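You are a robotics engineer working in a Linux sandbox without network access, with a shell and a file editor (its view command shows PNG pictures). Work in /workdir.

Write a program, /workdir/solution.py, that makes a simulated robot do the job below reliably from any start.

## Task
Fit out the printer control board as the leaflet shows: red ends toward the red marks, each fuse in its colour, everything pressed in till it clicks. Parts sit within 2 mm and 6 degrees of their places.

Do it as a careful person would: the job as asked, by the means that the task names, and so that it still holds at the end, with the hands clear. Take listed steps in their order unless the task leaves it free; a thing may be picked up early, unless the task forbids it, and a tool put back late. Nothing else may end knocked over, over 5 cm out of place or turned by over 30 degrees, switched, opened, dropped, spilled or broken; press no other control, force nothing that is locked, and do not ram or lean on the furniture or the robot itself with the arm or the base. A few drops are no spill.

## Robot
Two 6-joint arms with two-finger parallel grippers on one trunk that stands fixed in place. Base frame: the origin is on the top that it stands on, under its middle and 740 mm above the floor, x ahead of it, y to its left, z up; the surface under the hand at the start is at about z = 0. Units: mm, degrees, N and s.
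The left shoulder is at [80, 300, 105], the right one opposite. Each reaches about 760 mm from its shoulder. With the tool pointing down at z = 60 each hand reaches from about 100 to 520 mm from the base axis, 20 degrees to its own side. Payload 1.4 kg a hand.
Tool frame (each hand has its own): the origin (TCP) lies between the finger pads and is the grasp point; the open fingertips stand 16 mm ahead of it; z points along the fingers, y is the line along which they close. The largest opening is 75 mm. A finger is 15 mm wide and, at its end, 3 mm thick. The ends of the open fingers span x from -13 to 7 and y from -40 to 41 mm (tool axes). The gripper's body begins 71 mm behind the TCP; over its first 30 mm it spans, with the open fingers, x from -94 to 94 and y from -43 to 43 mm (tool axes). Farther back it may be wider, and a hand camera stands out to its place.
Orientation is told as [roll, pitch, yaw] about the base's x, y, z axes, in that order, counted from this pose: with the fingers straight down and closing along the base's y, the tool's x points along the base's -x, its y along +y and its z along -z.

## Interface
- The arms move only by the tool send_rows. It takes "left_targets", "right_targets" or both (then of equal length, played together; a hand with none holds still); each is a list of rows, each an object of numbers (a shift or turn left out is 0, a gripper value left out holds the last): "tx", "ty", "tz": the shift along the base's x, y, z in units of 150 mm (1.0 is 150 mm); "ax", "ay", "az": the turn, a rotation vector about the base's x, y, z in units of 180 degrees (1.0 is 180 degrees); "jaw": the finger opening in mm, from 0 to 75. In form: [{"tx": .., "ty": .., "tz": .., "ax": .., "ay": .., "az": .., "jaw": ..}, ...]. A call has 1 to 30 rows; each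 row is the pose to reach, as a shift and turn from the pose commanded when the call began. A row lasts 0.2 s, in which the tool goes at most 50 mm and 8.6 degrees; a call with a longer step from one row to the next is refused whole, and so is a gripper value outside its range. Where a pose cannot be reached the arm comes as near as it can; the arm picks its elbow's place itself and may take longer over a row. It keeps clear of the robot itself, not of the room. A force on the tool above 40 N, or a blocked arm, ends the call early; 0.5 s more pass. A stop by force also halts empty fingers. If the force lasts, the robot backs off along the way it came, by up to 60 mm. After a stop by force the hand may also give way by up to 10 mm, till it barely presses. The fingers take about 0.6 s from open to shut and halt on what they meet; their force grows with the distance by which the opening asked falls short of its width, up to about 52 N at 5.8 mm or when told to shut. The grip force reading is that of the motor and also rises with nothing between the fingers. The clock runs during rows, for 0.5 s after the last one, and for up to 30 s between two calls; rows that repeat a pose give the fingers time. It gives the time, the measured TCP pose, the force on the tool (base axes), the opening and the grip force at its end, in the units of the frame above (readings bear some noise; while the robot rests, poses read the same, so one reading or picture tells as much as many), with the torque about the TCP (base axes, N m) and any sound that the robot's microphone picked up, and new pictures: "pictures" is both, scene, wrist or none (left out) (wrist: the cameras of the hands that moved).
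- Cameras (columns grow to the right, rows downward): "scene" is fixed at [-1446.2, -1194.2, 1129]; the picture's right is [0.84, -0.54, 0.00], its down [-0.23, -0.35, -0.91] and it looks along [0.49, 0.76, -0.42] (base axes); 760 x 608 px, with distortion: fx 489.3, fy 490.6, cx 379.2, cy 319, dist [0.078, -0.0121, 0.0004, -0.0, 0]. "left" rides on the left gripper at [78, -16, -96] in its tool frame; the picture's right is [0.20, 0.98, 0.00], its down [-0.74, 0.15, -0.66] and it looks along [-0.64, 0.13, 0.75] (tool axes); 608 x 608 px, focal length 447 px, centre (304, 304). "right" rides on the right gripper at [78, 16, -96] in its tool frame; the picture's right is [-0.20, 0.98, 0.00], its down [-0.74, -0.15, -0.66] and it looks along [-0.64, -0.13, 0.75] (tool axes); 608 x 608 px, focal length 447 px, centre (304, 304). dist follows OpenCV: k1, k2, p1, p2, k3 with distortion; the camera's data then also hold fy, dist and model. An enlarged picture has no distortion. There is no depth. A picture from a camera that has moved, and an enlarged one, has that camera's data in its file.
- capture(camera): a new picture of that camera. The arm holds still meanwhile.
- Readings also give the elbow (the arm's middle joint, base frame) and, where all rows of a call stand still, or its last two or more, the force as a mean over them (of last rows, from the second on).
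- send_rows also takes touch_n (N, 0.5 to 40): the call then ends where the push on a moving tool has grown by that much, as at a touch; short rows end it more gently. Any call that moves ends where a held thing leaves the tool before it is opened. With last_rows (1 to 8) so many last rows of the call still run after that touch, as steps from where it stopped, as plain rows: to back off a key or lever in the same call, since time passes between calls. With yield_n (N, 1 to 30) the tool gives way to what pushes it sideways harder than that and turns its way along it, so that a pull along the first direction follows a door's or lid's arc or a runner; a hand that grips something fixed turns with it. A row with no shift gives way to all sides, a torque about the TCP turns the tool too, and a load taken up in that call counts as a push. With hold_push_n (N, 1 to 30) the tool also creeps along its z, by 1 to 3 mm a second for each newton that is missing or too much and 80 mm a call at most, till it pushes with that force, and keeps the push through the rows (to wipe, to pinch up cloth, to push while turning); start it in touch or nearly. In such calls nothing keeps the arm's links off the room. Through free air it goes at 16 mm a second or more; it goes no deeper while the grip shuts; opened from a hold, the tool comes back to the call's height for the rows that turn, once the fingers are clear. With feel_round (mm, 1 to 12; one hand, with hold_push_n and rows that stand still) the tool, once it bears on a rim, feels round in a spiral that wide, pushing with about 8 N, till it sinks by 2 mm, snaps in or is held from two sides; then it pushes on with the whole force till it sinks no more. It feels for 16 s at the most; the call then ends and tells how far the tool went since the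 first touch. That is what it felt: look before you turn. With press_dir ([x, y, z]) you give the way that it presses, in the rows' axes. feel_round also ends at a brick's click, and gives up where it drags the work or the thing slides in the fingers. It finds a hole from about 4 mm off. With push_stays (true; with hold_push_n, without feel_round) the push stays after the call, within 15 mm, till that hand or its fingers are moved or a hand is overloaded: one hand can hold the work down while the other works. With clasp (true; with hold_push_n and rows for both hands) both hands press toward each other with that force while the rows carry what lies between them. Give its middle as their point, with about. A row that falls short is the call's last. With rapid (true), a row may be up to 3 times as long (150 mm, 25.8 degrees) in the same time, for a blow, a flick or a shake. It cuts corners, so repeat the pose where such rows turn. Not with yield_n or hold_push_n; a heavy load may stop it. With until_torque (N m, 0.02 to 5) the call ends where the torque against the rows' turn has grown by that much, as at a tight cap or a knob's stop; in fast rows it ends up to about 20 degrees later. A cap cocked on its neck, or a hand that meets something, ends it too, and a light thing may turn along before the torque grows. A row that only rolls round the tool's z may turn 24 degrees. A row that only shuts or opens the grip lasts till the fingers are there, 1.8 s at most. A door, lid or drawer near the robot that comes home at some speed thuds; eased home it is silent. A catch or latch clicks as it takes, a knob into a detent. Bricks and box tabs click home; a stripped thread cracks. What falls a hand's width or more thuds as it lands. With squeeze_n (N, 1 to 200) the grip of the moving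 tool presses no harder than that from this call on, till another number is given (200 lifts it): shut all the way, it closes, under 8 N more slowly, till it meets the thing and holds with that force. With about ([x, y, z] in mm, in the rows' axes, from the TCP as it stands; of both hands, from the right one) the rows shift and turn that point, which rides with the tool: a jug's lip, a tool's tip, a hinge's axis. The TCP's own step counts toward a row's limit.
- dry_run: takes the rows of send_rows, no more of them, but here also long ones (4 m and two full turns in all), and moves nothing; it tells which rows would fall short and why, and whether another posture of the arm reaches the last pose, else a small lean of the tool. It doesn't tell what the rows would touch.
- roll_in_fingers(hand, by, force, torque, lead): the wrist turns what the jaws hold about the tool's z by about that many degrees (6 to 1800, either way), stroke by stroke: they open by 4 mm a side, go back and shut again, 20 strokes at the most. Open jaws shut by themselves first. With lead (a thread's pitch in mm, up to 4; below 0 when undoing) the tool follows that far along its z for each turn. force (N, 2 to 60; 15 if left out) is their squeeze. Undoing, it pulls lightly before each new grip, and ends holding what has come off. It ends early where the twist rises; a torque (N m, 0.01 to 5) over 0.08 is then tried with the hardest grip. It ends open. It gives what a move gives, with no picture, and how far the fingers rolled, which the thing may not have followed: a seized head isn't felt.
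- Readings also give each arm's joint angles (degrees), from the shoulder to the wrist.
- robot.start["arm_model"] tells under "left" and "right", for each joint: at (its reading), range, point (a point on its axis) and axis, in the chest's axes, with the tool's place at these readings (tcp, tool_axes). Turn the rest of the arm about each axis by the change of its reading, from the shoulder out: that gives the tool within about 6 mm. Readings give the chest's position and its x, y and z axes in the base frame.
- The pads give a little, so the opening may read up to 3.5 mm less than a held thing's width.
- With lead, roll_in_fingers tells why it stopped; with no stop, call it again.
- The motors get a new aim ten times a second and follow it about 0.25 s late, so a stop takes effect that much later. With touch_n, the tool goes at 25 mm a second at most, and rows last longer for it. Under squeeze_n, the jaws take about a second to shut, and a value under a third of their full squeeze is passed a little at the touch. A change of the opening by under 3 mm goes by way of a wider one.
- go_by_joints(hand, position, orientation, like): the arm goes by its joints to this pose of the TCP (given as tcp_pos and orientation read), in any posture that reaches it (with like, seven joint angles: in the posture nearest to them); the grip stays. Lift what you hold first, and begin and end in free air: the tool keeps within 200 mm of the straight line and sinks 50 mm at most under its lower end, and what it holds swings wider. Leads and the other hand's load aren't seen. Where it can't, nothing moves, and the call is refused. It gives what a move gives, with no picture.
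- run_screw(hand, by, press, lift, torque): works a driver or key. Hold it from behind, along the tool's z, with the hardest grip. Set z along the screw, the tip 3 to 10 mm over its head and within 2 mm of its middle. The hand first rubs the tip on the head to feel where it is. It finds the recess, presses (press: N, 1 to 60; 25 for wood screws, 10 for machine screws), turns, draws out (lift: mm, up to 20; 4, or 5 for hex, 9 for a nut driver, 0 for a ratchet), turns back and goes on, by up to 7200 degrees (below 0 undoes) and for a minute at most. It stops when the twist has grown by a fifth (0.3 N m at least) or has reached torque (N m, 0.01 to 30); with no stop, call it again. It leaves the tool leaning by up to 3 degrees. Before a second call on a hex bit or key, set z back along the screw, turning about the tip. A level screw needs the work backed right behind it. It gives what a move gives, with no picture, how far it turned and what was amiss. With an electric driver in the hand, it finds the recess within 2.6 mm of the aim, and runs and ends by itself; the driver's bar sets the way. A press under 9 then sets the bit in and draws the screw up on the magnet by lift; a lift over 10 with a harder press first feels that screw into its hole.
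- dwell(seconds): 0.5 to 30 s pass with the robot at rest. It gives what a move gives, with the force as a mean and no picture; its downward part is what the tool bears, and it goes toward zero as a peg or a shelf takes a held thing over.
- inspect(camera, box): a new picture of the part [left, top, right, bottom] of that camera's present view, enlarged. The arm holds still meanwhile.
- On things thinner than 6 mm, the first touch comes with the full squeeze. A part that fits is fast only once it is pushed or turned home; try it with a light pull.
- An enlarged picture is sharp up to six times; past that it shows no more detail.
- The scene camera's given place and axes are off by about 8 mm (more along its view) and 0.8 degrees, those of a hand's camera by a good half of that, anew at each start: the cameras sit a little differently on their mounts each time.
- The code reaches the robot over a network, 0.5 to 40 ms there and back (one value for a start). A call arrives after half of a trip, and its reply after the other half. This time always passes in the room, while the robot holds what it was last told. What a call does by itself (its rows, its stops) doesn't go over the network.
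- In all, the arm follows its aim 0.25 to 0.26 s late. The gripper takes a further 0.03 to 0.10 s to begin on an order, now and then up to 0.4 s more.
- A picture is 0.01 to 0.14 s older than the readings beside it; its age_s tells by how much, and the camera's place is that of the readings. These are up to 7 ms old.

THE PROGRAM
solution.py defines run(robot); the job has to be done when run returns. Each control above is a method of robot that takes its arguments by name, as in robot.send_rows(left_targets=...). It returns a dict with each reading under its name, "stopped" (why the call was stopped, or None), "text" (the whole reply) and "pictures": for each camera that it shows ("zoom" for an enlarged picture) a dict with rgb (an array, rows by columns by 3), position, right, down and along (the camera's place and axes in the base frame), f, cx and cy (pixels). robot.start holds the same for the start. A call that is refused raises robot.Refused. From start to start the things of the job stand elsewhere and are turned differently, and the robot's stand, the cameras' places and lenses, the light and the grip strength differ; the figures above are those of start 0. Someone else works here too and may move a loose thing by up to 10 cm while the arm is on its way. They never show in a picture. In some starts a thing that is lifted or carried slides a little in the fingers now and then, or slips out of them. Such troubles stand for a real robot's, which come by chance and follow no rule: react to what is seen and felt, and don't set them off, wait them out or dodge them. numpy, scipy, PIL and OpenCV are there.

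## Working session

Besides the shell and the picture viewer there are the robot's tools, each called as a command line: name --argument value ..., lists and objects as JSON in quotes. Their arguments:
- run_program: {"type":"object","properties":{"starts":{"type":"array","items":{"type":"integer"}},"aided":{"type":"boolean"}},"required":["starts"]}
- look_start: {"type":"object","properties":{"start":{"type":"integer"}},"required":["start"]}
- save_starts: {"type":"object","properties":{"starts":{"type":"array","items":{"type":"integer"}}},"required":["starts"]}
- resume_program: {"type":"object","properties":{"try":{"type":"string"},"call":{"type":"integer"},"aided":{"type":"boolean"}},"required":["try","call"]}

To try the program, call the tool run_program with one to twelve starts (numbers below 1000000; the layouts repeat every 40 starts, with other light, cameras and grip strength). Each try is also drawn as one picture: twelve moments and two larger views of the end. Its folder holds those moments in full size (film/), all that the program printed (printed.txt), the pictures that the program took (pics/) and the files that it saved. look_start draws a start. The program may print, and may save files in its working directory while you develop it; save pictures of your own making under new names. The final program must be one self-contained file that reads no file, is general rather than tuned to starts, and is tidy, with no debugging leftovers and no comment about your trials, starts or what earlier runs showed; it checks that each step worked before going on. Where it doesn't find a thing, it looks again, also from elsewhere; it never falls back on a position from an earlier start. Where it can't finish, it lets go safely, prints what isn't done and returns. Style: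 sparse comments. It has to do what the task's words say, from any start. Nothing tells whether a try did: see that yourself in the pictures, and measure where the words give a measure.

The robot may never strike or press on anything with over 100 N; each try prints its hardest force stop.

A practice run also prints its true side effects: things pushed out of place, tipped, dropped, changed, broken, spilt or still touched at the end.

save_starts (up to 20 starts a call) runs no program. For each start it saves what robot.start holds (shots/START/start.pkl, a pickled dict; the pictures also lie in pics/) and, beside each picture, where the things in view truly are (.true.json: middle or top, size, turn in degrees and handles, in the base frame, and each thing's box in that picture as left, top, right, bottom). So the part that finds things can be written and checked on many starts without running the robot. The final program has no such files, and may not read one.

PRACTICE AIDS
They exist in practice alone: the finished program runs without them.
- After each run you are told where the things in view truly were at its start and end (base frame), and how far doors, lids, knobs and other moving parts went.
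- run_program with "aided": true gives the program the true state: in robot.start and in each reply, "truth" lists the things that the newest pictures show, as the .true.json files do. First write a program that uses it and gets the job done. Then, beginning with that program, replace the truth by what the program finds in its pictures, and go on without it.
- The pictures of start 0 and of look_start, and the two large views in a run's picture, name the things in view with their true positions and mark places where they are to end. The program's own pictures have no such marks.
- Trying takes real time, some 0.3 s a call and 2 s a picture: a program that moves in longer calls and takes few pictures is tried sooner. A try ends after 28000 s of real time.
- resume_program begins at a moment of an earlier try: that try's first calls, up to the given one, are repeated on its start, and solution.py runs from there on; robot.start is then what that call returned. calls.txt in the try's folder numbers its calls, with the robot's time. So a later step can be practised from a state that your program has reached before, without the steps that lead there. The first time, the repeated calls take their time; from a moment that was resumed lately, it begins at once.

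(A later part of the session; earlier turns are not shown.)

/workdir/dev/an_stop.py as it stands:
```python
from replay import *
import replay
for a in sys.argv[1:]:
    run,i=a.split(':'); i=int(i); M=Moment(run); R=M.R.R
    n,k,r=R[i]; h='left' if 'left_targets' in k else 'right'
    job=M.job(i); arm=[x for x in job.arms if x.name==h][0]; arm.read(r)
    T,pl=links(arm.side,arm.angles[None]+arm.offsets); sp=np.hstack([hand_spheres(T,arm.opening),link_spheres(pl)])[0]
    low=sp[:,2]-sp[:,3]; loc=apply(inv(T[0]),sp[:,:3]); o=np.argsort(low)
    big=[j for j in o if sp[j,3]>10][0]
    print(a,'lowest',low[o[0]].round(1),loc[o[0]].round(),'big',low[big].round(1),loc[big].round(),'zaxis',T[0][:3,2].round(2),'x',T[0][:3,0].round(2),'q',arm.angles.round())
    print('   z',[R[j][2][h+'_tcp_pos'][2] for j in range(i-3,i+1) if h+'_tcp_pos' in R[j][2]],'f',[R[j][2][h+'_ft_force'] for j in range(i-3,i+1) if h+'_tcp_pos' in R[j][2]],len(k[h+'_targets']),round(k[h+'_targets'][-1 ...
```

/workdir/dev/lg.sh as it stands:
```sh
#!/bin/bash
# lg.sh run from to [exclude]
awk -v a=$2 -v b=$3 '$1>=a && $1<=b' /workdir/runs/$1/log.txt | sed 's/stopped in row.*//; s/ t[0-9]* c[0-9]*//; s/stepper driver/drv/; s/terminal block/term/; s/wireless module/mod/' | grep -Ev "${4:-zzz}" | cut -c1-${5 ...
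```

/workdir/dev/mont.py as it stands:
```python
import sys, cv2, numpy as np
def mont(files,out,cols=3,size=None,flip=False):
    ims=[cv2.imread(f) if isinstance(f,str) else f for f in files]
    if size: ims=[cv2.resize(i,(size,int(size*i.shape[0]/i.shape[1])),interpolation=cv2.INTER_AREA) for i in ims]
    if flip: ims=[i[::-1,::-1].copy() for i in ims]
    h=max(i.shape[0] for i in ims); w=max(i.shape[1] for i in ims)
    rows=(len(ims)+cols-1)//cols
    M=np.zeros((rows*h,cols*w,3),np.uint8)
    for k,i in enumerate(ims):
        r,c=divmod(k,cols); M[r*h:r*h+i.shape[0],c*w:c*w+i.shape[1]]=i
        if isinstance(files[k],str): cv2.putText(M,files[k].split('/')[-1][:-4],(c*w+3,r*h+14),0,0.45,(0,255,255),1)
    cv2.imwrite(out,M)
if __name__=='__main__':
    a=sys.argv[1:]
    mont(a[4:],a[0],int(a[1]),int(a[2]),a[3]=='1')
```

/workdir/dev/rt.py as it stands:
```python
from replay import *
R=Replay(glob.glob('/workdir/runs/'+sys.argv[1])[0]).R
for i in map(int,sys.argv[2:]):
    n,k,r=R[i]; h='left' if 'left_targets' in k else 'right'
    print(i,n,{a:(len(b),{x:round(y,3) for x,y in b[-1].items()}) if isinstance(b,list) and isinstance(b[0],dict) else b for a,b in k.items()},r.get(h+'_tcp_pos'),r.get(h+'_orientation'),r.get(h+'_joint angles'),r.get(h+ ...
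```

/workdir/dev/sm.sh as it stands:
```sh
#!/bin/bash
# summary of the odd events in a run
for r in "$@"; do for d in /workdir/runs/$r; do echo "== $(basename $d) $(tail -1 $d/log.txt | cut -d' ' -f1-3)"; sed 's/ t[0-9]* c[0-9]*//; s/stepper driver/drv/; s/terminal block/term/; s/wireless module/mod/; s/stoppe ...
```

run_program --starts '[42,52,63,71,74,66,55,40]'

```text
start 42: the program ran to its end; ended at 783 s after 550 calls; force stops 0; side effects: none; picture: runs/038_start42/film.png
truly, at the start (base frame, mm): control board middle [344.0, 47.0, 25.0], turned 5.0 degrees; stepper driver middle [508.0, 344.0, 11.0], turned 94.0 degrees; stepper driver middle [505.0, 261.0, 11.0], turned -174.0 degrees; wireless module middle [126.0, -158.0, 7.0], turned 21.0 degrees; fan bridge middle [265.0, -442.0, 25.0], turned 65.0 degrees; fuse tray middle [295.0, -268.0, 7.0], turned -88.0 degrees; driver tray middle [253.0, 344.0, 7.0], turned -99.0 degrees; control board leaflet middle [572.0, -15.0, 133.0], turned -91.0 degrees; label feeder middle [269.0, -710.0, 38.0], turned -90.0 degrees; shipping label middle [236.0, -710.0, 75.0], turned -90.0 degrees
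truly, at the end (base frame, mm): control board middle [344.0, 47.0, 25.0], turned 5.0 degrees; stepper driver middle [374.0, 71.0, 53.0], turned 5.0 degrees; stepper driver middle [407.0, 74.0, 53.0], turned 5.0 degrees; stepper driver middle [342.0, 68.0, 53.0], turned 5.0 degrees; terminal block middle [377.0, 19.0, 52.0], turned 5.0 degrees; wireless module middle [419.0, 27.0, 48.0], turned 5.0 degrees; fan bridge middle [342.0, 68.0, 62.0], turned -175.0 degrees; driver tray middle [253.0, 344.0, 7.0], turned -99.0 degrees; fuse tray middle [295.0, -268.0, 7.0], turned -88.0 degrees; shipping label middle [236.0, -710.0, 75.0], turned -90.0 degrees; label feeder middle [269.0, -710.0, 38.0], turned -90.0 degrees; cable clip packet middle [98.0, -675.0, 13.0], turned -86.0 degrees; cloth tray middle [338.0, 725.0, 13.0], turned -90.0 degrees; printed pulley middle [-2.0, -680.0, 13.0], turned -90.0 degrees; green wiping cloth middle [56.0, 732.0, 23.0], its own corners [[17.0, 837.0, 2.0], [21.0, 749.0, 1.0], [121.0, 653.0, 1.0], [28.0, 778.0, 24.0]], 18% lying open; printed house middle [98.0, -770.0, 20.0], turned -96.0 degrees
truly, parts that move: white carton left wall turns from 90 (shut) to 0 (open) degrees: 2 at the start, 2 to 2 on the way, 2 at the end; white carton left top flap turns from 90 (shut) to 0 (open) degrees: 0 at the start, 0 to 0 on the way, 0 at the end; white carton front top flap turns from 90 (shut) to 0 (open) degrees: 0 at the start, 0 to 0 on the way, 0 at the end; white carton left bottom flap turns from 90 (shut) to 0 (open) degrees: 0 at the start, 0 to 0 on the way, 0 at the end
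All parts are fitted.

start 52: the program ran to its end; ended at 1211 s after 749 calls; force stops 1, the hardest at 40 N; side effects: none; picture: runs/038_start52/film.png
truly, at the start (base frame, mm): control board middle [241.0, -19.0, 25.0], turned -24.0 degrees; stepper driver middle [364.0, 197.0, 17.0], turned -117.0 degrees; stepper driver middle [502.0, 344.0, 11.0], turned 49.0 degrees; stepper driver middle [326.0, 347.0, 17.0], turned -64.0 degrees; red fuse middle [348.0, -236.0, 8.0], turned -21.0 degrees; blue fuse middle [426.0, -280.0, 2.0], turned 59.0 degrees; terminal block middle [106.0, -478.0, 12.0], turned 95.0 degrees; wireless module middle [339.0, -280.0, 13.0], turned 42.0 degrees; fan bridge middle [380.0, -383.0, 25.0], turned -25.0 degrees; fuse tray middle [298.0, -285.0, 7.0], turned -90.0 degrees; driver tray middle [278.0, 306.0, 7.0], turned -94.0 degrees; control board leaflet middle [527.0, -27.0, 133.0], turned -91.0 degrees; label feeder middle [269.0, -710.0, 38.0], turned -90.0 degrees; shipping label middle [236.0, -710.0, 75.0], turned -90.0 degrees; cloth tray middle [338.0, 725.0, 13.0], turned -90.0 degrees
truly, at the end (base frame, mm): control board middle [241.0, -19.0, 25.0], turned -24.0 degrees; stepper driver middle [220.0, 15.0, 53.0], turned -25.0 degrees; stepper driver middle [310.0, -26.0, 53.0], turned -25.0 degrees; stepper driver middle [190.0, 28.0, 53.0], turned -25.0 degrees; stepper driver middle [250.0, 1.0, 53.0], turned -25.0 degrees; stepper driver middle [280.0, -12.0, 53.0], turned -26.0 degrees; red fuse middle [159.0, -11.0, 51.0], turned 155.0 degrees; blue fuse middle [431.0, -336.0, 2.0], turned 80.0 degrees; terminal block middle [222.0, -43.0, 52.0], turned 156.0 degrees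; terminal block middle [257.0, -59.0, 52.0], turned 156.0 degrees; wireless module middle [298.0, -73.0, 49.0], turned -25.0 degrees; fan bridge middle [250.0, 1.0, 62.0], turned 155.0 degrees; driver tray middle [278.0, 306.0, 7.0], turned -94.0 degrees; fuse tray middle [298.0, -285.0, 7.0], turned -90.0 degrees; shipping label middle [236.0, -710.0, 75.0], turned -90.0 degrees; label feeder middle [269.0, -710.0, 38.0], turned -90.0 degrees
truly, parts that move: white carton left wall turns from 90 (shut) to 0 (open) degrees: 2 at the start, 2 to 2 on the way, 2 at the end; white carton left bottom flap turns from 90 (shut) to 0 (open) degrees: 0 at the start, 0 to 0 on the way, 0 at the end; white carton left top flap turns from 90 (shut) to 0 (open) degrees: 0 at the start, 0 to 0 on the way, 0 at the end
Not fitted: blue fuse

start 63: the program ran to its end; ended at 944 s after 590 calls; force stops 0; side effects: none; picture: runs/038_start63/film.png
truly, at the start (base frame, mm): control board middle [318.0, 60.0, 25.0], turned -90.0 degrees; stepper driver middle [186.0, 121.0, 11.0], turned -16.0 degrees; stepper driver middle [498.0, 356.0, 11.0], turned 114.0 degrees; terminal block middle [154.0, 82.0, 12.0], turned -131.0 degrees; terminal block middle [439.0, -60.0, 7.0], turned -20.0 degrees; wireless module middle [507.0, -223.0, 7.0], turned -173.0 degrees; fan bridge middle [271.0, -263.0, 25.0], turned -7.0 degrees; fuse tray middle [331.0, -241.0, 7.0], turned -86.0 degrees; driver tray middle [319.0, 393.0, 7.0], turned -78.0 degrees; control board leaflet middle [630.0, 122.0, 133.0], turned -91.0 degrees; label feeder middle [319.0, -660.0, 38.0], turned -90.0 degrees; shipping label middle [286.0, -660.0, 75.0], turned -90.0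 degrees; cable clip packet middle [148.0, -625.0, 13.0], turned -86.0 degrees
truly, at the end (base frame, mm): control board middle [318.0, 60.0, 25.0], turned -90.0 degrees; stepper driver middle [340.0, -6.0, 53.0], turned -90.0 degrees; stepper driver middle [340.0, 27.0, 53.0], turned -90.0 degrees; terminal block middle [288.0, 68.0, 52.0], turned 89.0 degrees; terminal block middle [288.0, 29.0, 52.0], turned -91.0 degrees; wireless module middle [292.0, -14.0, 48.0], turned -90.0 degrees; fan bridge middle [340.0, 60.0, 62.0], turned 90.0 degrees; driver tray middle [319.0, 393.0, 7.0], turned -78.0 degrees; fuse tray middle [331.0, -241.0, 7.0], turned -86.0 degrees; shipping label middle [286.0, -660.0, 75.0], turned -90.0 degrees; cable clip packet middle [148.0, -625.0, 13.0], turned -86.0 degrees; label feeder middle [319.0, -660.0, 38.0], turned -90.0 degrees; printed pulley middle [48.0, -630.0, 13.0], turned -90.0 degrees; printed house middle [148.0, -720.0, 20.0], turned -96.0 degrees; printed cube middle [48.0, -720.0, 18.0], turned -82.0 degrees; green wiping cloth middle [106.0, 782.0, 23.0], its own corners [[67.0, 887.0, 2.0], [71.0, 799.0, 1.0], [171.0, 703.0, 1.0], [78.0, 828.0, 24.0]], 18% lying open
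truly, parts that move: white carton left wall turns from 90 (shut) to 0 (open) degrees: 2 at the start, 2 to 2 on the way, 2 at the end; white carton left top flap turns from 90 (shut) to 0 (open) degrees: 0 at the start, 0 to 0 on the way, 0 at the end; white carton front top flap turns from 90 (shut) to 0 (open) degrees: 0 at the start, 0 to 0 on the way, 0 at the end
Not fitted: blue fuse

start 71: the program ran to its end; ended at 800 s after 543 calls; force stops 0; side effects: none; picture: runs/038_start71/film.png
truly, at the start (base frame, mm): control board middle [233.0, 57.0, 25.0], turned -142.0 degrees; stepper driver middle [417.0, 241.0, 17.0], turned -48.0 degrees; stepper driver middle [416.0, 421.0, 17.0], turned -73.0 degrees; stepper driver middle [354.0, 302.0, 17.0], turned -133.0 degrees; red fuse middle [430.0, 35.0, 2.0], turned -56.0 degrees; blue fuse middle [242.0, -199.0, 12.0], turned 177.0 degrees; terminal block middle [165.0, -83.0, 12.0], turned 30.0 degrees; terminal block middle [356.0, -138.0, 18.0], turned -91.0 degrees; wireless module middle [477.0, -124.0, 7.0], turned 33.0 degrees; fan bridge middle [471.0, -197.0, 25.0], turned 4.0 degrees; driver tray middle [356.0, 370.0, 7.0], turned -93.0 degrees; fuse tray middle [345.0, -227.0, 7.0], turned -89.0 degrees; control board leaflet middle [618.0, 72.0, 133.0], turned -93.0 degrees; label feeder middle [319.0, -660.0, 38.0], turned -90.0 degrees; shipping label middle [286.0, -660.0, 75.0], turned -90.0 degrees; cable clip packet middle [148.0, -625.0, 13.0], turned -86.0 degrees
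truly, at the end (base frame, mm): control board middle [233.0, 57.0, 25.0], turned -142.0 degrees; stepper driver middle [299.0, 80.0, 53.0], turned -142.0 degrees; stepper driver middle [221.0, 20.0, 53.0], turned -142.0 degrees; stepper driver middle [247.0, 40.0, 53.0], turned -143.0 degrees; stepper driver middle [273.0, 60.0, 53.0], turned -143.0 degrees; stepper driver middle [195.0, 0.0, 53.0], turned -142.0 degrees; red fuse middle [278.0, 127.0, 51.0], turned 38.0 degrees; blue fuse middle [254.0, 106.0, 51.0], turned 38.0 degrees; terminal block middle [191.0, 62.0, 52.0], turned 38.0 degrees; terminal block middle [221.0, 86.0, 52.0], turned -142.0 degrees; wireless module middle [159.0, 33.0, 49.0], turned -142.0 degrees; fan bridge middle [247.0, 40.0, 62.0], turned 38.0 degrees; driver tray middle [355.0, 370.0, 7.0], turned -93.0 degrees; shipping label middle [286.0, -660.0, 75.0], turned -90.0 degrees; cable clip packet middle [148.0, -625.0, 13.0], turned -86.0 degrees; fuse tray middle [345.0, -227.0, 7.0], turned -89.0 degrees
All parts are fitted.

start 74: the program ran to its end; ended at 1177 s after 759 calls; force stops 0; side effects: none; picture: runs/038_start74/film.png
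truly, at the start (base frame, mm): control board middle [222.0, 145.0, 25.0], turned -7.0 degrees; stepper driver middle [576.0, 357.0, 11.0], turned -10.0 degrees; stepper driver middle [398.0, 222.0, 11.0], turned 2.0 degrees; terminal block middle [376.0, 70.0, 12.0], turned -123.0 degrees; terminal block middle [152.0, -10.0, 12.0], turned -135.0 degrees; wireless module middle [79.0, -40.0, 7.0], turned -150.0 degrees; fan bridge middle [415.0, -202.0, 25.0], turned -152.0 degrees; fuse tray middle [298.0, -185.0, 7.0], turned -90.0 degrees; driver tray middle [268.0, 456.0, 7.0], turned -97.0 degrees; control board leaflet middle [568.0, 110.0, 133.0], turned -90.0 degrees; label feeder middle [269.0, -610.0, 38.0], turned -90.0 degrees; shipping label middle [236.0, -610.0, 75.0], turned -90.0 degrees; cable clip packet middle [98.0, -575.0, 13.0], turned -86.0 degrees
truly, at the end (base frame, mm): control board middle [204.0, 170.0, 25.0], turned -6.0 degrees; stepper driver middle [239.0, 189.0, 53.0], turned -6.0 degrees; stepper driver middle [272.0, 185.0, 53.0], turned -6.0 degrees; blue fuse middle [155.0, 148.0, 51.0], turned -6.0 degrees; terminal block middle [231.0, 137.0, 52.0], turned 173.0 degrees; terminal block middle [193.0, 141.0, 52.0], turned -6.0 degrees; wireless module middle [275.0, 136.0, 49.0], turned -6.0 degrees; fan bridge middle [206.0, 192.0, 62.0], turned 174.0 degrees; driver tray middle [268.0, 456.0, 7.0], turned -97.0 degrees; shipping label middle [236.0, -610.0, 75.0], turned -90.0 degrees; label feeder middle [269.0, -610.0, 38.0], turned -90.0 degrees; cable clip packet middle [98.0, -575.0, 13.0], turned -86.0 degrees; fuse tray middle [298.0, -185.0, 7.0], turned -90.0 degrees; printed pulley middle [-2.0, -580.0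, 13.0], turned -90.0 degrees; printed house middle [98.0, -670.0, 20.0], turned -96.0 degrees; printed cube middle [-2.0, -670.0, 18.0], turned -82.0 degrees
truly, parts that move: white carton left top flap turns from 90 (shut) to 0 (open) degrees: 0 at the start, 0 to 0 on the way, 0 at the end
All parts are fitted.

start 66: the program ran to its end; ended at 915 s after 607 calls; force stops 0; side effects: none; picture: runs/038_start66/film.png
truly, at the start (base frame, mm): control board middle [435.0, 51.0, 25.0], turned -93.0 degrees; stepper driver middle [542.0, 527.0, 11.0], turned -101.0 degrees; stepper driver middle [436.0, 388.0, 17.0], turned 84.0 degrees; blue fuse middle [427.0, -186.0, 8.0], turned 145.0 degrees; terminal block middle [421.0, -219.0, 18.0], turned -82.0 degrees; terminal block middle [271.0, -54.0, 7.0], turned 160.0 degrees; wireless module middle [364.0, -282.0, 13.0], turned 90.0 degrees; fan bridge middle [229.0, 19.0, 22.0], turned -169.0 degrees; driver tray middle [373.0, 343.0, 7.0], turned -82.0 degrees; fuse tray middle [348.0, -235.0, 7.0], turned -90.0 degrees; control board leaflet middle [635.0, 29.0, 133.0], turned -90.0 degrees; label feeder middle [319.0, -660.0, 38.0], turned -90.0 degrees; shipping label middle [286.0, -660.0, 75.0], turned -90.0 degrees; cable clip packet middle [148.0, -625.0, 13.0], turned -86.0 degrees
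truly, at the end (base frame, mm): control board middle [436.0, 51.0, 25.0], turned -93.0 degrees; stepper driver middle [454.0, -16.0, 53.0], turned -93.0 degrees; stepper driver middle [456.0, 17.0, 53.0], turned -93.0 degrees; stepper driver middle [459.0, 83.0, 53.0], turned -93.0 degrees; stepper driver middle [457.0, 50.0, 53.0], turned -94.0 degrees; red fuse middle [414.0, 131.0, 51.0], turned 87.0 degrees; blue fuse middle [411.0, 99.0, 51.0], turned 87.0 degrees; terminal block middle [404.0, 22.0, 52.0], turned -93.0 degrees; terminal block middle [406.0, 61.0, 52.0], turned -93.0 degrees; wireless module middle [405.0, -21.0, 48.0], turned -93.0 degrees; fan bridge middle [457.0, 50.0, 62.0], turned 87.0 degrees; driver tray middle [373.0, 343.0, 7.0], turned -82.0 degrees; shipping label middle [286.0, -660.0, 75.0], turned -90.0 degrees; cable clip packet middle [148.0, -625.0, 13.0], turned -86.0 degrees; fuse tray middle [348.0, -235.0, 7.0], turned -90.0 degrees; label feeder middle [319.0, -660.0, 38.0], turned -90.0 degrees
All parts are fitted.

start 55: the program ran to its end; ended at 981 s after 659 calls; force stops 0; side effects: none; picture: runs/038_start55/film.png
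truly, at the start (base frame, mm): control board middle [318.0, 160.0, 25.0], turned -90.0 degrees; stepper driver middle [243.0, 288.0, 11.0], turned -152.0 degrees; stepper driver middle [234.0, 156.0, 11.0], turned -52.0 degrees; stepper driver middle [200.0, 285.0, 11.0], turned -63.0 degrees; stepper driver middle [263.0, 390.0, 17.0], turned -37.0 degrees; red fuse middle [409.0, 182.0, 2.0], turned 117.0 degrees; blue fuse middle [270.0, 22.0, 2.0], turned 82.0 degrees; terminal block middle [214.0, -46.0, 7.0], turned 137.0 degrees; terminal block middle [343.0, -146.0, 18.0], turned -1.0 degrees; wireless module middle [350.0, -218.0, 13.0], turned -38.0 degrees; fan bridge middle [448.0, 25.0, 25.0], turned 69.0 degrees; driver tray middle [347.0, 449.0, 7.0], turned -93.0 degrees; fuse tray middle [348.0, -135.0, 7.0], turned -90.0 degrees; control board leaflet middle [619.0, 198.0, 133.0], turned -90.0 degrees; label feeder middle [319.0, -560.0, 38.0], turned -90.0 degrees; shipping label middle [286.0, -560.0, 75.0], turned -90.0 degrees
truly, at the end (base frame, mm): control board middle [318.0, 160.0, 25.0], turned -90.0 degrees; stepper driver middle [340.0, 127.0, 53.0], turned -90.0 degrees; stepper driver middle [340.0, 94.0, 53.0], turned -90.0 degrees; red fuse middle [291.0, 238.0, 51.0], turned -90.0 degrees; blue fuse middle [290.0, 206.0, 51.0], turned -89.0 degrees; terminal block middle [288.0, 129.0, 52.0], turned 90.0 degrees; terminal block middle [288.0, 168.0, 52.0], turned 90.0 degrees; wireless module middle [292.0, 86.0, 49.0], turned -90.0 degrees; fan bridge middle [340.0, 160.0, 62.0], turned 90.0 degrees; shipping label middle [286.0, -560.0, 75.0], turned -90.0 degrees; cable clip packet middle [148.0, -525.0, 13.0], turned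 -86.0 degrees; driver tray middle [347.0, 449.0, 7.0], turned -93.0 degrees; label feeder middle [319.0, -560.0, 38.0], turned -90.0 degrees; printed pulley middle [48.0, -530.0, 13.0], turned -90.0 degrees; printed house middle [148.0, -620.0, 20.0], turned -96.0 degrees; fuse tray middle [348.0, -135.0, 7.0], turned -90.0 degrees
All parts are fitted.

start 40: the program ran to its end; ended at 826 s after 552 calls; force stops 0; side effects: none; picture: runs/038_start40/film.png
truly, at the start (base frame, mm): control board middle [347.0, 66.0, 25.0], turned -2.0 degrees; stepper driver middle [407.0, 178.0, 11.0], turned -31.0 degrees; stepper driver middle [461.0, 245.0, 17.0], turned 98.0 degrees; stepper driver middle [401.0, 357.0, 17.0], turned 124.0 degrees; terminal block middle [272.0, -81.0, 12.0], turned 158.0 degrees; fan bridge middle [418.0, -288.0, 25.0], turned -127.0 degrees; driver tray middle [368.0, 338.0, 7.0], turned -91.0 degrees; fuse tray middle [346.0, -257.0, 7.0], turned -85.0 degrees; control board leaflet middle [616.0, 105.0, 133.0], turned -95.0 degrees; label feeder middle [319.0, -660.0, 38.0], turned -90.0 degrees; shipping label middle [286.0, -660.0, 75.0], turned -90.0 degrees; cable clip packet middle [148.0, -625.0, 13.0], turned -86.0 degrees
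truly, at the end (base frame, mm): control board middle [315.0, 12.0, 25.0], turned 0.0 degrees; stepper driver middle [282.0, 34.0, 53.0], turned 0.0 degrees; stepper driver middle [348.0, 34.0, 53.0], turned 0.0 degrees; stepper driver middle [315.0, 34.0, 53.0], turned 0.0 degrees; stepper driver middle [381.0, 34.0, 53.0], turned 0.0 degrees; stepper driver middle [249.0, 34.0, 53.0], turned 0.0 degrees; red fuse middle [237.0, -15.0, 51.0], turned -180.0 degrees; blue fuse middle [269.0, -14.0, 51.0], turned 180.0 degrees; terminal block middle [346.0, -18.0, 52.0], turned -180.0 degrees; wireless module middle [389.0, -14.0, 48.0], turned 0.0 degrees; fan bridge middle [315.0, 34.0, 62.0], turned 180.0 degrees; driver tray middle [368.0, 337.0, 7.0], turned -91.0 degrees; fuse tray middle [346.0, -257.0, 7.0], turned -85.0 degrees; shipping label middle [286.0, -660.0, 75.0], turned -90.0 degrees; cable clip packet middle [148.0, -625.0, 13.0], turned -86.0 degrees; label feeder middle [319.0, -660.0, 38.0], turned -90.0 degrees
truly, parts that move: white carton left wall turns from 90 (shut) to 0 (open) degrees: 2 at the start, 2 to 2 on the way, 2 at the end; white carton left top flap turns from 90 (shut) to 0 (open) degrees: 0 at the start, 0 to 0 on the way, 0 at the end; white carton left bottom flap turns from 90 (shut) to 0 (open) degrees: 0 at the start, 0 to 0 on the way, 0 at the end; white carton front bottom flap turns from 90 (shut) to 0 (open) degrees: 0 at the start, 0 to 0 on the way, 0 at the end
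All parts are fitted.
```

```bash
cd /workdir; N=34 W=110 dev/sm.sh '038*'
```

```text
== 038_start40 551 t822 c136
== 038_start42 549 t779 c130
350 way (0 5 10 9 1) (0 3.49 4.91 0.34)
408 way (0 5 8 1) (0 0.94 10.40)
== 038_start52 748 t1205 c195
193 ! () l:it sank and bears again, or is held from two sides; the commanded pose is now the measured one
208 SETBACK the drv is no longer as it was 
327 ! () l:it sank and bears again, or is held from two sides; the commanded pose is now the measured one
348 ! () r: passed its limit at 40 N 
349 SETBACK the fingers missed the blue fuse 
353 DRAG blue fuse [ 424.5 -283. -0.8] right [ 0. 0. -1.] 0.00 [ 4.2 -23.6 0. ]
355 SETBACK the blue fuse is no longer as it was 
375 SETBACK the blue fuse is no longer as it was 
387 DRAG blue fuse [ 413.1 -323.2 2.3] right [ 0. 0. -1.] 0.00 [ 18.4 -15.4 0. ]
397 dragged [ 5.7 -6.6 -0.8] 0.20 [-5.3 2.9 4.1]
405 DRAG blue fuse [ 419. -328.3 2.4] right [ 0. 0. -1.] 0.00 [ 18.4 -15.4 0. ]
412 dragged [ 5.3 -8.7 0.5] 0.30 [-6. 3.3 6.6]
484 SETBACK the blue fuse is no longer as it was (None r: 
495 DRAG blue fuse [ 423.5 -334. 2.4] right [ 0. 0. -1.] 0.00 [ 18.4 -15.4 0. ]
504 dragged [ 3.8 -7.4 -0. ] 0.00 [-4.7 3.3 6.3]
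604 SETBACK the other hand didn't get the red fuse 
== 038_start55 658 t976 c151
166 ! () l:it sank and bears again, or is held from two sides; the commanded pose is now the measured one
296 SETBACK the blue fuse is no longer as it was (None r: 
313 SETBACK the blue fuse is no longer as it was 
325 DRAG blue fuse [262.9 25.8 2.6] left [ 0. 0. -1.] 0.00 [-18.4 15.4 0. ]
333 dragged [-8. 2.7 1.2] 0.00 [ 3.9 -2.5 6.2]
440 way (0 1) (11.23)
583 SETBACK the fan bridge is no longer as it was 
618 SETBACK the other hand didn't get the fan bridge 
== 038_start63 589 t939 c143
172 SETBACK the drv is no longer as it was 
233 ! () l:it sank and bears again, or is held from two sides; the commanded pose is now the measured one
247 ! () l:it sank and bears again, or is held from two sides; the commanded pose is now the measured one
248 SETBACK the drv doesn't go in 
310 SETBACK the fingers didn't get round the part (None r: 
314 SETBACK no way to take the blue fuse 
316 SETBACK no way to take the blue fuse 
318 SETBACK no way to take the blue fuse 
320 SETBACK no way to take the blue fuse 
322 SETBACK no way to take the blue fuse 
324 SETBACK no way to take the blue fuse 
326 SETBACK no way to take the blue fuse 
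483 SETBACK the fan bridge is no longer as it was 
495 SETBACK the fan bridge is no longer as it was 
507 SETBACK the fan bridge is no longer as it was 
519 SETBACK the fan bridge is no longer as it was 
531 SETBACK the fan bridge is no longer as it was 
543 SETBACK the fan bridge is no longer as it was 
555 SETBACK the fan bridge is no longer as it was 
== 038_start66 606 t911 c138
113 SETBACK the drv is no longer as it was 
266 ! () l:it sank and bears again, or is held from two sides; the commanded pose is now the measured one
272 ! () l:it sank and bears again, or is held from two sides; the commanded pose is now the measured one
354 DRAG red fuse [342.8 -87.1 2.2] left [ 0. 0. -1.] 0.00 [-18.4 15.4 0. ]
358 SETBACK the red fuse is no longer as it was 
370 DRAG red fuse [341.9 -85.1 2.6] left [ 0. 0. -1.] 0.00 [-18.4 15.4 0. ]
375 SETBACK the red fuse is no longer as it was 
390 DRAG red fuse [340.4 -85.5 2.2] left [ 0. 0. -1.] 0.00 [-18.4 15.4 0. ]
397 dragged [-4.4 3.6 0.2] 0.20 [ 5.1 -3.1 6.4]
== 038_start71 542 t796 c148
336 SETBACK the fingers didn't get round the part (l: 
== 038_start74 758 t1174 c167
221 DRAG drv [597.3 347.1 11.2] left [ 0.5 -0.5 -0.7] 34.11 [ 4.2 23.6 0. ]
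230 dragged [ 6. 25.4 0.3] 34.30 [-5.5 -2. -0.4]
267 ! () l:it sank and bears again, or is held from two sides; the commanded pose is now the measured one
276 SETBACK the drv doesn't go in 
330 SETBACK the fingers didn't get round the part (None r: 
341 SETBACK the fingers didn't get round the part (None r: 
345 DRAG blue fuse [456.6 23.9 -0.8] left [-0. -0.2 -1. ] 0.00 [-18.4 15.4 0. ]
353 SETBACK the fingers didn't get down to the blue fuse (l: 
365 SETBACK the fingers didn't get round the part (None r: 
376 SETBACK the fingers didn't get round the part (None r: 
380 DRAG blue fuse [456.5 23.8 -0.8] left [-0. -0.2 -1. ] 0.00 [-18.4 15.4 0. ]
388 dragged [-3.2 4.3 3.2] 0.00 [ 7.3 -4.6 5.2]
498 ! (row 1: joint 4 at its end (1 is at the shoulder); short by 3.0 mm and 1.0 degrees) 
498 SETBACK the hand was stopped over the seat 
624 SETBACK the mod is no longer as it was 
648 SETBACK the mod is no longer as it was 
665 DRAG mod [ 81.7 -39.4 7.6] right [-0.2 0. -1. ] 40.92 [ 18.4 -15.4 0. ]
675 dragged [ 17.9 -15.6 0.7] 41.10 [-1.1 -2.6 -1. ]
```

```bash
cd /workdir && dev/lg.sh 038_start52 336 510 'candid|board|tray' 125
```

```text
336 let go 19.30 [ 0.3 -0.3 1.8]
339 confirm [ 0.1 -0.1 0.4 0.1 0. -1.1] 0.79
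339 PICK blue fuse [ 423.4 -283.5 2.3] right 257 19.00 4.71 [ 0.2 -0. -1. ]
342 follow blue fuse [ 1.4 -1. 0.1 -0.4 1.2 0.6] 0.93 0.83
344 follow blue fuse [ 1.9 0.3 0.3 0. 0.7 -0.5] 0.96 0.82
347 follow blue fuse [-0.1 0. 0.2 -0. 0.5 -0.2] 0.96 0.79
347 down [-0.5 0.1 -2.4] 
348 ! () 
348 grasp blue fuse 0.00 19.00 [-2. 3. -4.8 -1.1 0.1 0.2]
349 SETBACK the fingers missed the blue fuse (None None)
353 DRAG blue fuse [ 424.5 -283. -0.8] right [ 0. 0. -1.] 0.00 [ 4.2 -23.6 0. ]
355 follow blue fuse [-0. 0. 0. 0. 0. -0.] 0.00 -0.50
355 SETBACK the blue fuse is no longer as it was (None None)
364 recognise [ 414.8 -316.8 10. ] (blue fuse 0.55)
367 recognise [ 414.2 -321.3 3.5] (blue fuse 0.82)
367 identified [ 413.2 -323.9 2.3] (blue fuse [-1. -0. 0.] 79.51 0.82)
370 recognise [ 412.6 -325.2 12. ] (blue fuse 0.64)
373 recognise [ 413.9 -319.9 2.9] (blue fuse 0.91)
373 identified [ 413.2 -323.5 2.3] (blue fuse [-1. 0. 0.1] 89.34 0.91)
373 PICK blue fuse [ 413.2 -323.9 2.3] right 257 19.00 5.15 [ 0.2 -0. -1. ]
375 follow blue fuse [-3.2 -4.5 0.1 -0. 0.3 0.3] 0.26 0.47
375 SETBACK the blue fuse is no longer as it was (None None)
384 recognise [ 413.1 -324.8 10. ] (blue fuse 0.65)
387 recognise [ 413.7 -319.6 2.8] (blue fuse 0.92)
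387 identified [ 413.1 -323.2 2.3] (blue fuse [-1. 0. 0.1] 88.25 0.92)
387 DRAG blue fuse [ 413.1 -323.2 2.3] right [ 0. 0. -1.] 0.00 [ 18.4 -15.4 0. ]
389 follow blue fuse [ 1.7 -1.8 -1.2 -0.2 -0.9 -0.3] 0.89 0.79
391 follow blue fuse [ 0.2 0.4 -0.4 0.2 0.1 0.2] 0.91 0.76
396 down [-0.3 1. -0.3] 
397 dragged [ 5.7 -6.6 -0.8] 0.20 [-5.3 2.9 4.1]
402 recognise [ 420.4 -321.3 0.2] (blue fuse 0.67)
405 recognise [ 419.7 -325. 2.4] (blue fuse 0.88)
405 identified [ 419. -328.3 2.4] (blue fuse [-1. -0. 0.1] 68.47 0.88)
405 DRAG blue fuse [ 419. -328.3 2.4] right [ 0. 0. -1.] 0.00 [ 18.4 -15.4 0. ]
407 follow blue fuse [ 2.6 0.4 2.1 0.2 -0.1 1.5] 0.82 0.80
409 follow blue fuse [ 0.7 -0.2 0.6 0.1 0.1 -0. ] 0.70 0.80
411 down [-0.4 -0.4 -1.6] 
412 dragged [ 5.3 -8.7 0.5] 0.30 [-6. 3.3 6.6]
414 identified [ 437.6 -340.7 -0.7] None
461 recognise [ 300.1 -350.4 30. ] None
463 recognise [ 367.5 -386.1 30. ] (fan bridge 0.84)
463 identified [ 370.8 -390.1 32.2] (fan bridge [0. 0. 1.] 154.89 0.84)
463 identified [187.8 49.6 12. ] None
463 identified [214.4 27.8 12. ] None
463 identified [246.1 13.2 12. ] None
463 identified [277.6 -1.2 12. ] None
463 identified [307.7 -15.4 12. ] None
463 identified [301.4 -54.1 12. ] None
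465 recognise [ 346.6 -242.3 12. ] (red fuse 0.83)
465 identified [ 342.5 -239.2 8.3] (red fuse [-1. -0. 0.1] -26.03 0.83)
467 recognise [ 323.8 -271.4 12. ] (mod 0.88)
467 identified [ 333. -282. 13.4] (mod [0. 0. 1.] 42.15 0.88)
470 recognise [ 211.6 -312.7 12. ] (term 0.90)
470 identified [ 218. -312.9 17.7] (term [ 0. -0. 1.] -138.38 0.90)
473 recognise [ 419.4 -334.7 12. ] (blue fuse 0.81)
473 identified [ 422.2 -332.1 2.2] (blue fuse [-1. -0. 0.1] 75.02 0.81)
475 recognise [ 101.8 -480.9 12. ] (term 0.97)
475 identified [ 100.4 -480.2 11.7] (term [ 0. -0. 1.] -85.23 0.97)
477 identified [ 99. -757.5 12. ] None
477 PICK blue fuse [ 422.2 -332.1 2.2] right 203 19.10 1.37 [ 0. 0.3 -1. ]
479 follow blue fuse [ 2.1 -0.8 0.8 -0.4 -0.1 0.2] 0.87 0.82
481 follow blue fuse [ 0.4 0.5 0.5 -0. -0.5 0.1] 0.96 0.81
484 follow blue fuse [ 0.8 -0.1 -0.5 0. -0.1 -0. ] 0.42 0.44
484 SETBACK the blue fuse is no longer as it was (None 
495 recognise [ 425.2 -326.9 10. ] (blue fuse 0.91)
495 identified [ 423.5 -334. 2.4] (blue fuse [-1. 0. 0.1] 90.05 0.91)
495 DRAG blue fuse [ 423.5 -334. 2.4] right [ 0. 0. -1.] 0.00 [ 18.4 -15.4 0. ]
497 follow blue fuse [ 2.2 0.6 1.6 -0.8 0.1 0.4] 0.83 0.83
499 follow blue fuse [ 0.5 -0.3 -0.3 -0.2 0.2 -0.3] 0.94 0.86
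503 down [ 0.6 0.1 -1.3] 
504 dragged [ 3.8 -7.4 -0. ] 0.00 [-4.7 3.3 6.3]
506 identified [ 441.8 -347.8 -0.2] None
```

```bash
cd /workdir && dev/lg.sh 038_start63 300 316 'candid|board|tray' 125; dev/lg.sh 038_start63 0 130 'candid|board|tray|view|drv|term' 125;  dev/lg.sh 038_start74 322 402 'candid|board|tray' 125
```

```text
301 confirm [-0. -0.1 0.2 -0.6 -0.5 -0.6] 0.60
301 PICK blue fuse [ 425.6 -129.5 8.5] right 261 19.00 5.54 [ 0.4 0.1 -0.9]
304 follow blue fuse [ 4.9 7.5 -5. 0.3 0.1 -0.6] 0.73 0.90
306 follow blue fuse [-0.6 0.7 0.4 0.2 -0.5 0.3] 0.76 0.75
310 SETBACK the fingers didn't get round the part (None 
314 SETBACK no way to take the blue fuse (None None)
316 SETBACK no way to take the blue fuse (None None)
73 calibrated [317.8 58.3] -90.12 [1.8 1.1 1.3 0.5 0.8 1.1 1.4 1.7 1.4 1. 1.5 2. ] [-1.7 0.4 0.1 1.1 -2.2 3.9 -0. -0. 0.7] [-
75 recognise [ 234.7 -260.5 30. ] (fan bridge 0.47)
78 recognise [ 296.6 -274.5 30. ] (fan bridge 0.93)
78 identified [ 278. -265.5 32.3] (fan bridge [ 0. -0. 1.] -6.86 0.93)
80 identified [116.4 862.7 12. ] None
82 identified [126.9 694.2 12. ] None
96 recognise [455.4 -35.5 12. ] (red fuse 0.85)
96 identified [461.9 -38.5 2.4] (red fuse [-1. -0. 0.] 81.30 0.85)
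105 recognise [ 422.2 -126.8 12. ] (blue fuse 0.79)
105 identified [ 425.6 -129.5 8.5] (blue fuse [-1. -0. 0.] 61.39 0.79)
108 recognise [ 497.4 -243. 12. ] (mod 0.68)
110 recognise [ 498.4 -242. 8.9] (mod 0.75)
112 recognise [ 501.3 -245.2 7.5] (mod 0.51)
112 identified [ 496.6 -230.9 7.5] (mod [-0. -0. 1.] -173.17 0.75)
114 identified [ 131.3 -717.2 12. ] None
122 down [ 1. -0.3 1.3] None
127 STEP seat left 0.70 [-66. 22. 42.1]
322 confirm [-0. 0.2 0.5 -0.6 0. -0.3] 0.90
322 PICK blue fuse [460.8 28.4 2.3] right 209 19.10 2.99 [ 0.5 -0.1 -0.9]
325 follow blue fuse [ 1.4 3.8 1.7 -0.2 -0.6 -0.9] 0.83 -0.03
327 follow blue fuse [1. 2. 1. 0.2 0.1 0.1] 0.81 0.53
330 SETBACK the fingers didn't get round the part (None 
334 PICK blue fuse [456.6 23.6 0.1] right 209 19.10 6.37 [ 0.5 -0.1 -0.9]
336 follow blue fuse [ 0.8 -0.1 -1.8 0.1 -0.3 -0.4] 0.80 0.09
338 follow blue fuse [ 0.1 -0.2 1.8 0.3 -0.2 0.5] 0.83 0.52
341 SETBACK the fingers didn't get round the part (None 
345 DRAG blue fuse [456.6 23.9 -0.8] left [-0. -0.2 -1. ] 0.00 [-18.4 15.4 0. ]
348 follow blue fuse [-0.6 -2.7 -1.4 0.3 0.4 1.1] 0.91 0.85
350 follow blue fuse [-1.5 0.3 0.9 0. 0.3 -0.1] 0.92 0.84
353 down [-1.6 -1.3 -4.1] 
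353 SETBACK the fingers didn't get down to the blue fuse (
358 PICK blue fuse [457.9 26. 1.3] right 191 19.10 8.84 [ 0.5 -0.1 -0.9]
360 follow blue fuse [ 1.5 3.4 -1. -0.6 -0.2 -0.3] 0.83 -0.05
362 follow blue fuse [ 0.2 -0.6 1.3 0. -0. 0.3] 0.79 0.74
365 SETBACK the fingers didn't get round the part (None 
369 PICK blue fuse [456.7 23.5 -0.3] right 209 19.10 12.38 [ 0.5 -0.1 -0.9]
371 follow blue fuse [ 0.6 0.2 -2.2 0.2 -0.1 -0.2] 0.68 0.07
373 follow blue fuse [-0. -0.5 2.4 0.1 -0.1 0.4] 0.84 0.62
376 SETBACK the fingers didn't get round the part (None 
380 DRAG blue fuse [456.5 23.8 -0.8] left [-0. -0.2 -1. ] 0.00 [-18.4 15.4 0. ]
383 follow blue fuse [-1.3 -3.1 -2.9 0.3 0.3 0.4] 0.90 0.84
385 follow blue fuse [-1. 0.1 1.6 0.1 0.1 -0.2] 0.92 0.81
387 down [-1.2 -0.8 -3.7] 
388 dragged [-3.2 4.3 3.2] 0.00 [ 7.3 -4.6 5.2]
392 recognise [452.6 33.3 1.4] (blue fuse 0.70)
394 recognise [452.1 34.9 2.4] (blue fuse 0.80)
394 identified [455.2 34.8 2.4] (blue fuse [-1. 0. 0.] -160.14 0.80)
394 PICK blue fuse [455.2 34.8 2.4] left 204 19.10 1.07 [ 0.4 -0.1 -0.9]
396 follow blue fuse [-0.9 2.7 -0.1 0.7 -2. -0.8] 0.92 0.79
398 follow blue fuse [ 1. -1.5 0.1 -0.3 -0.4 0. ] 0.92 0.73
```

```bash
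cd /workdir/runs; python /workdir/dev/mont.py /tmp/m.jpg 4 400 0 038_start52/o0342_follow.jpg 038_start52/o0347_follow.jpg 038_start52/o0375_follow.jpg 038_start52/o0484_follow.jpg 038_start63/o0304_follow.jpg 038_start63/o0306_follow.jpg 038_start74/o0325_follow.jpg 038_start74/o0327_follow.jpg 038_start74/o0350_follow.jpg 038_start55/o0296_follow.jpg 038_start66/o0358_follow.jpg 038_start66/o0375_follow.jpg; cd ../dev; OMP_NUM_THREADS=1 python rt.py 038_start52 346 348 | cut -c1-600;  OMP_NUM_THREADS=1 python an_stop.py 038_start63:309 038_start63:310 038_start74:329 038_start74:330 038_start74:353
```

```text
346 send_rows {'right_targets': (4, {'tx': 0.001, 'ty': 0.0, 'tz': -0.124, 'ax': 0.0, 'ay': -0.0, 'az': 0.003}), 'touch_n': 10} [426.3, -280.7, 19.0] [5.3, -13.4, -30.3] [0.6, 19.8, 0.0, 105.3, 40.8, 92.3, 30.0] [2.2, 0.3, 1.0] | stopped in row 4 (right hand): the force on the tool changed by as much as was asked; the commanded pose now lies on the row's line, as far along as the tool got
348 send_rows {'right_targets': (1, {'tx': 0.0, 'ty': 0.0, 'tz': 0.0, 'ax': 0.0, 'ay': 0.0, 'az': 0.0, 'jaw': 0.0})} [428.4, -279.0, 21.9] [5.9, -13.3, -30.4] [0.6, 19.8, 0.0, 104.6, 41.2, 91.7, 30.1] [-5.1, -1.1, -0.8] | stops so far: 1, the hardest at 40 N / stopped in row 1 (right hand): the force on the tool passed its limit at 40 N (the readings are from after the stop); the commanded pose is now the measured one
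038_start63:309 lowest 11.3 [  4. -15.  16.] big 56.7 [  82.  -14. -104.] zaxis [ 0.42  0.13 -0.9 ] x [-0.88 -0.16 -0.44] q [ 26.  15. 110.  25.  94.  13.]
   z [38.2, 37.4, 33.7] f [[-3.2, -1.0, -0.4], [3.1, 2.5, 0.5], [-4.4, -2.1, -1.0]] 4 -18.8 stopped in row 4 (ri
038_start63:310 lowest 10.3 [  4. -15.  16.] big 55.7 [  82.  -14. -104.] zaxis [ 0.42  0.13 -0.9 ] x [-0.88 -0.17 -0.44] q [ 26.  15. 111.  25.  94.  13.]
   z [38.2, 37.4, 33.7, 32.7] f [[-3.2, -1.0, -0.4], [3.1, 2.5, 0.5], [-4.4, -2.1, -1.0], [-4.0, -0.7, 0.3]] 4 -15.2 stopped in row 3 (ri
038_start74:329 lowest 3.0 [-8. 16. 15.] big 31.6 [-78.  36. -88.] zaxis [ 0.51 -0.11 -0.85] x [ 0.82 -0.24  0.52] q [  55.   41.   83.   39.  118. -116.]
   z [41.0, 34.5, 26.5] f [[-0.6, -0.1, 1.7], [2.6, 4.5, -0.1], [0.9, 1.8, 0.6]] 4 -19.2 stopped in row 4 (ri
038_start74:330 lowest 3.2 [-8. 16. 14.] big 31.6 [-78.  36. -88.] zaxis [ 0.51 -0.11 -0.85] x [ 0.82 -0.24  0.52] q [  55.   41.   84.   39.  118. -116.]
   z [34.5, 26.5, 26.6] f [[2.6, 4.5, -0.1], [0.9, 1.8, 0.6], [-3.1, -4.5, -0.8]] 3 -11.0 stopped in row 3 (ri
038_start74:353 lowest 6.8 [ 4. -1. 16.] big 76.1 [  82.  -14. -104.] zaxis [ 0.   -0.24 -0.97] x [-0.    0.97 -0.24] q [ 33.  48.  60.  68.  78. -53.]
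   z [28.4, 28.4, 20.7] f [[-1.8, 1.8, 0.1], [8.1, -5.5, 0.8], [-3.7, 2.8, -0.9]] 5 -19.8 stopped in row 5 (le
```

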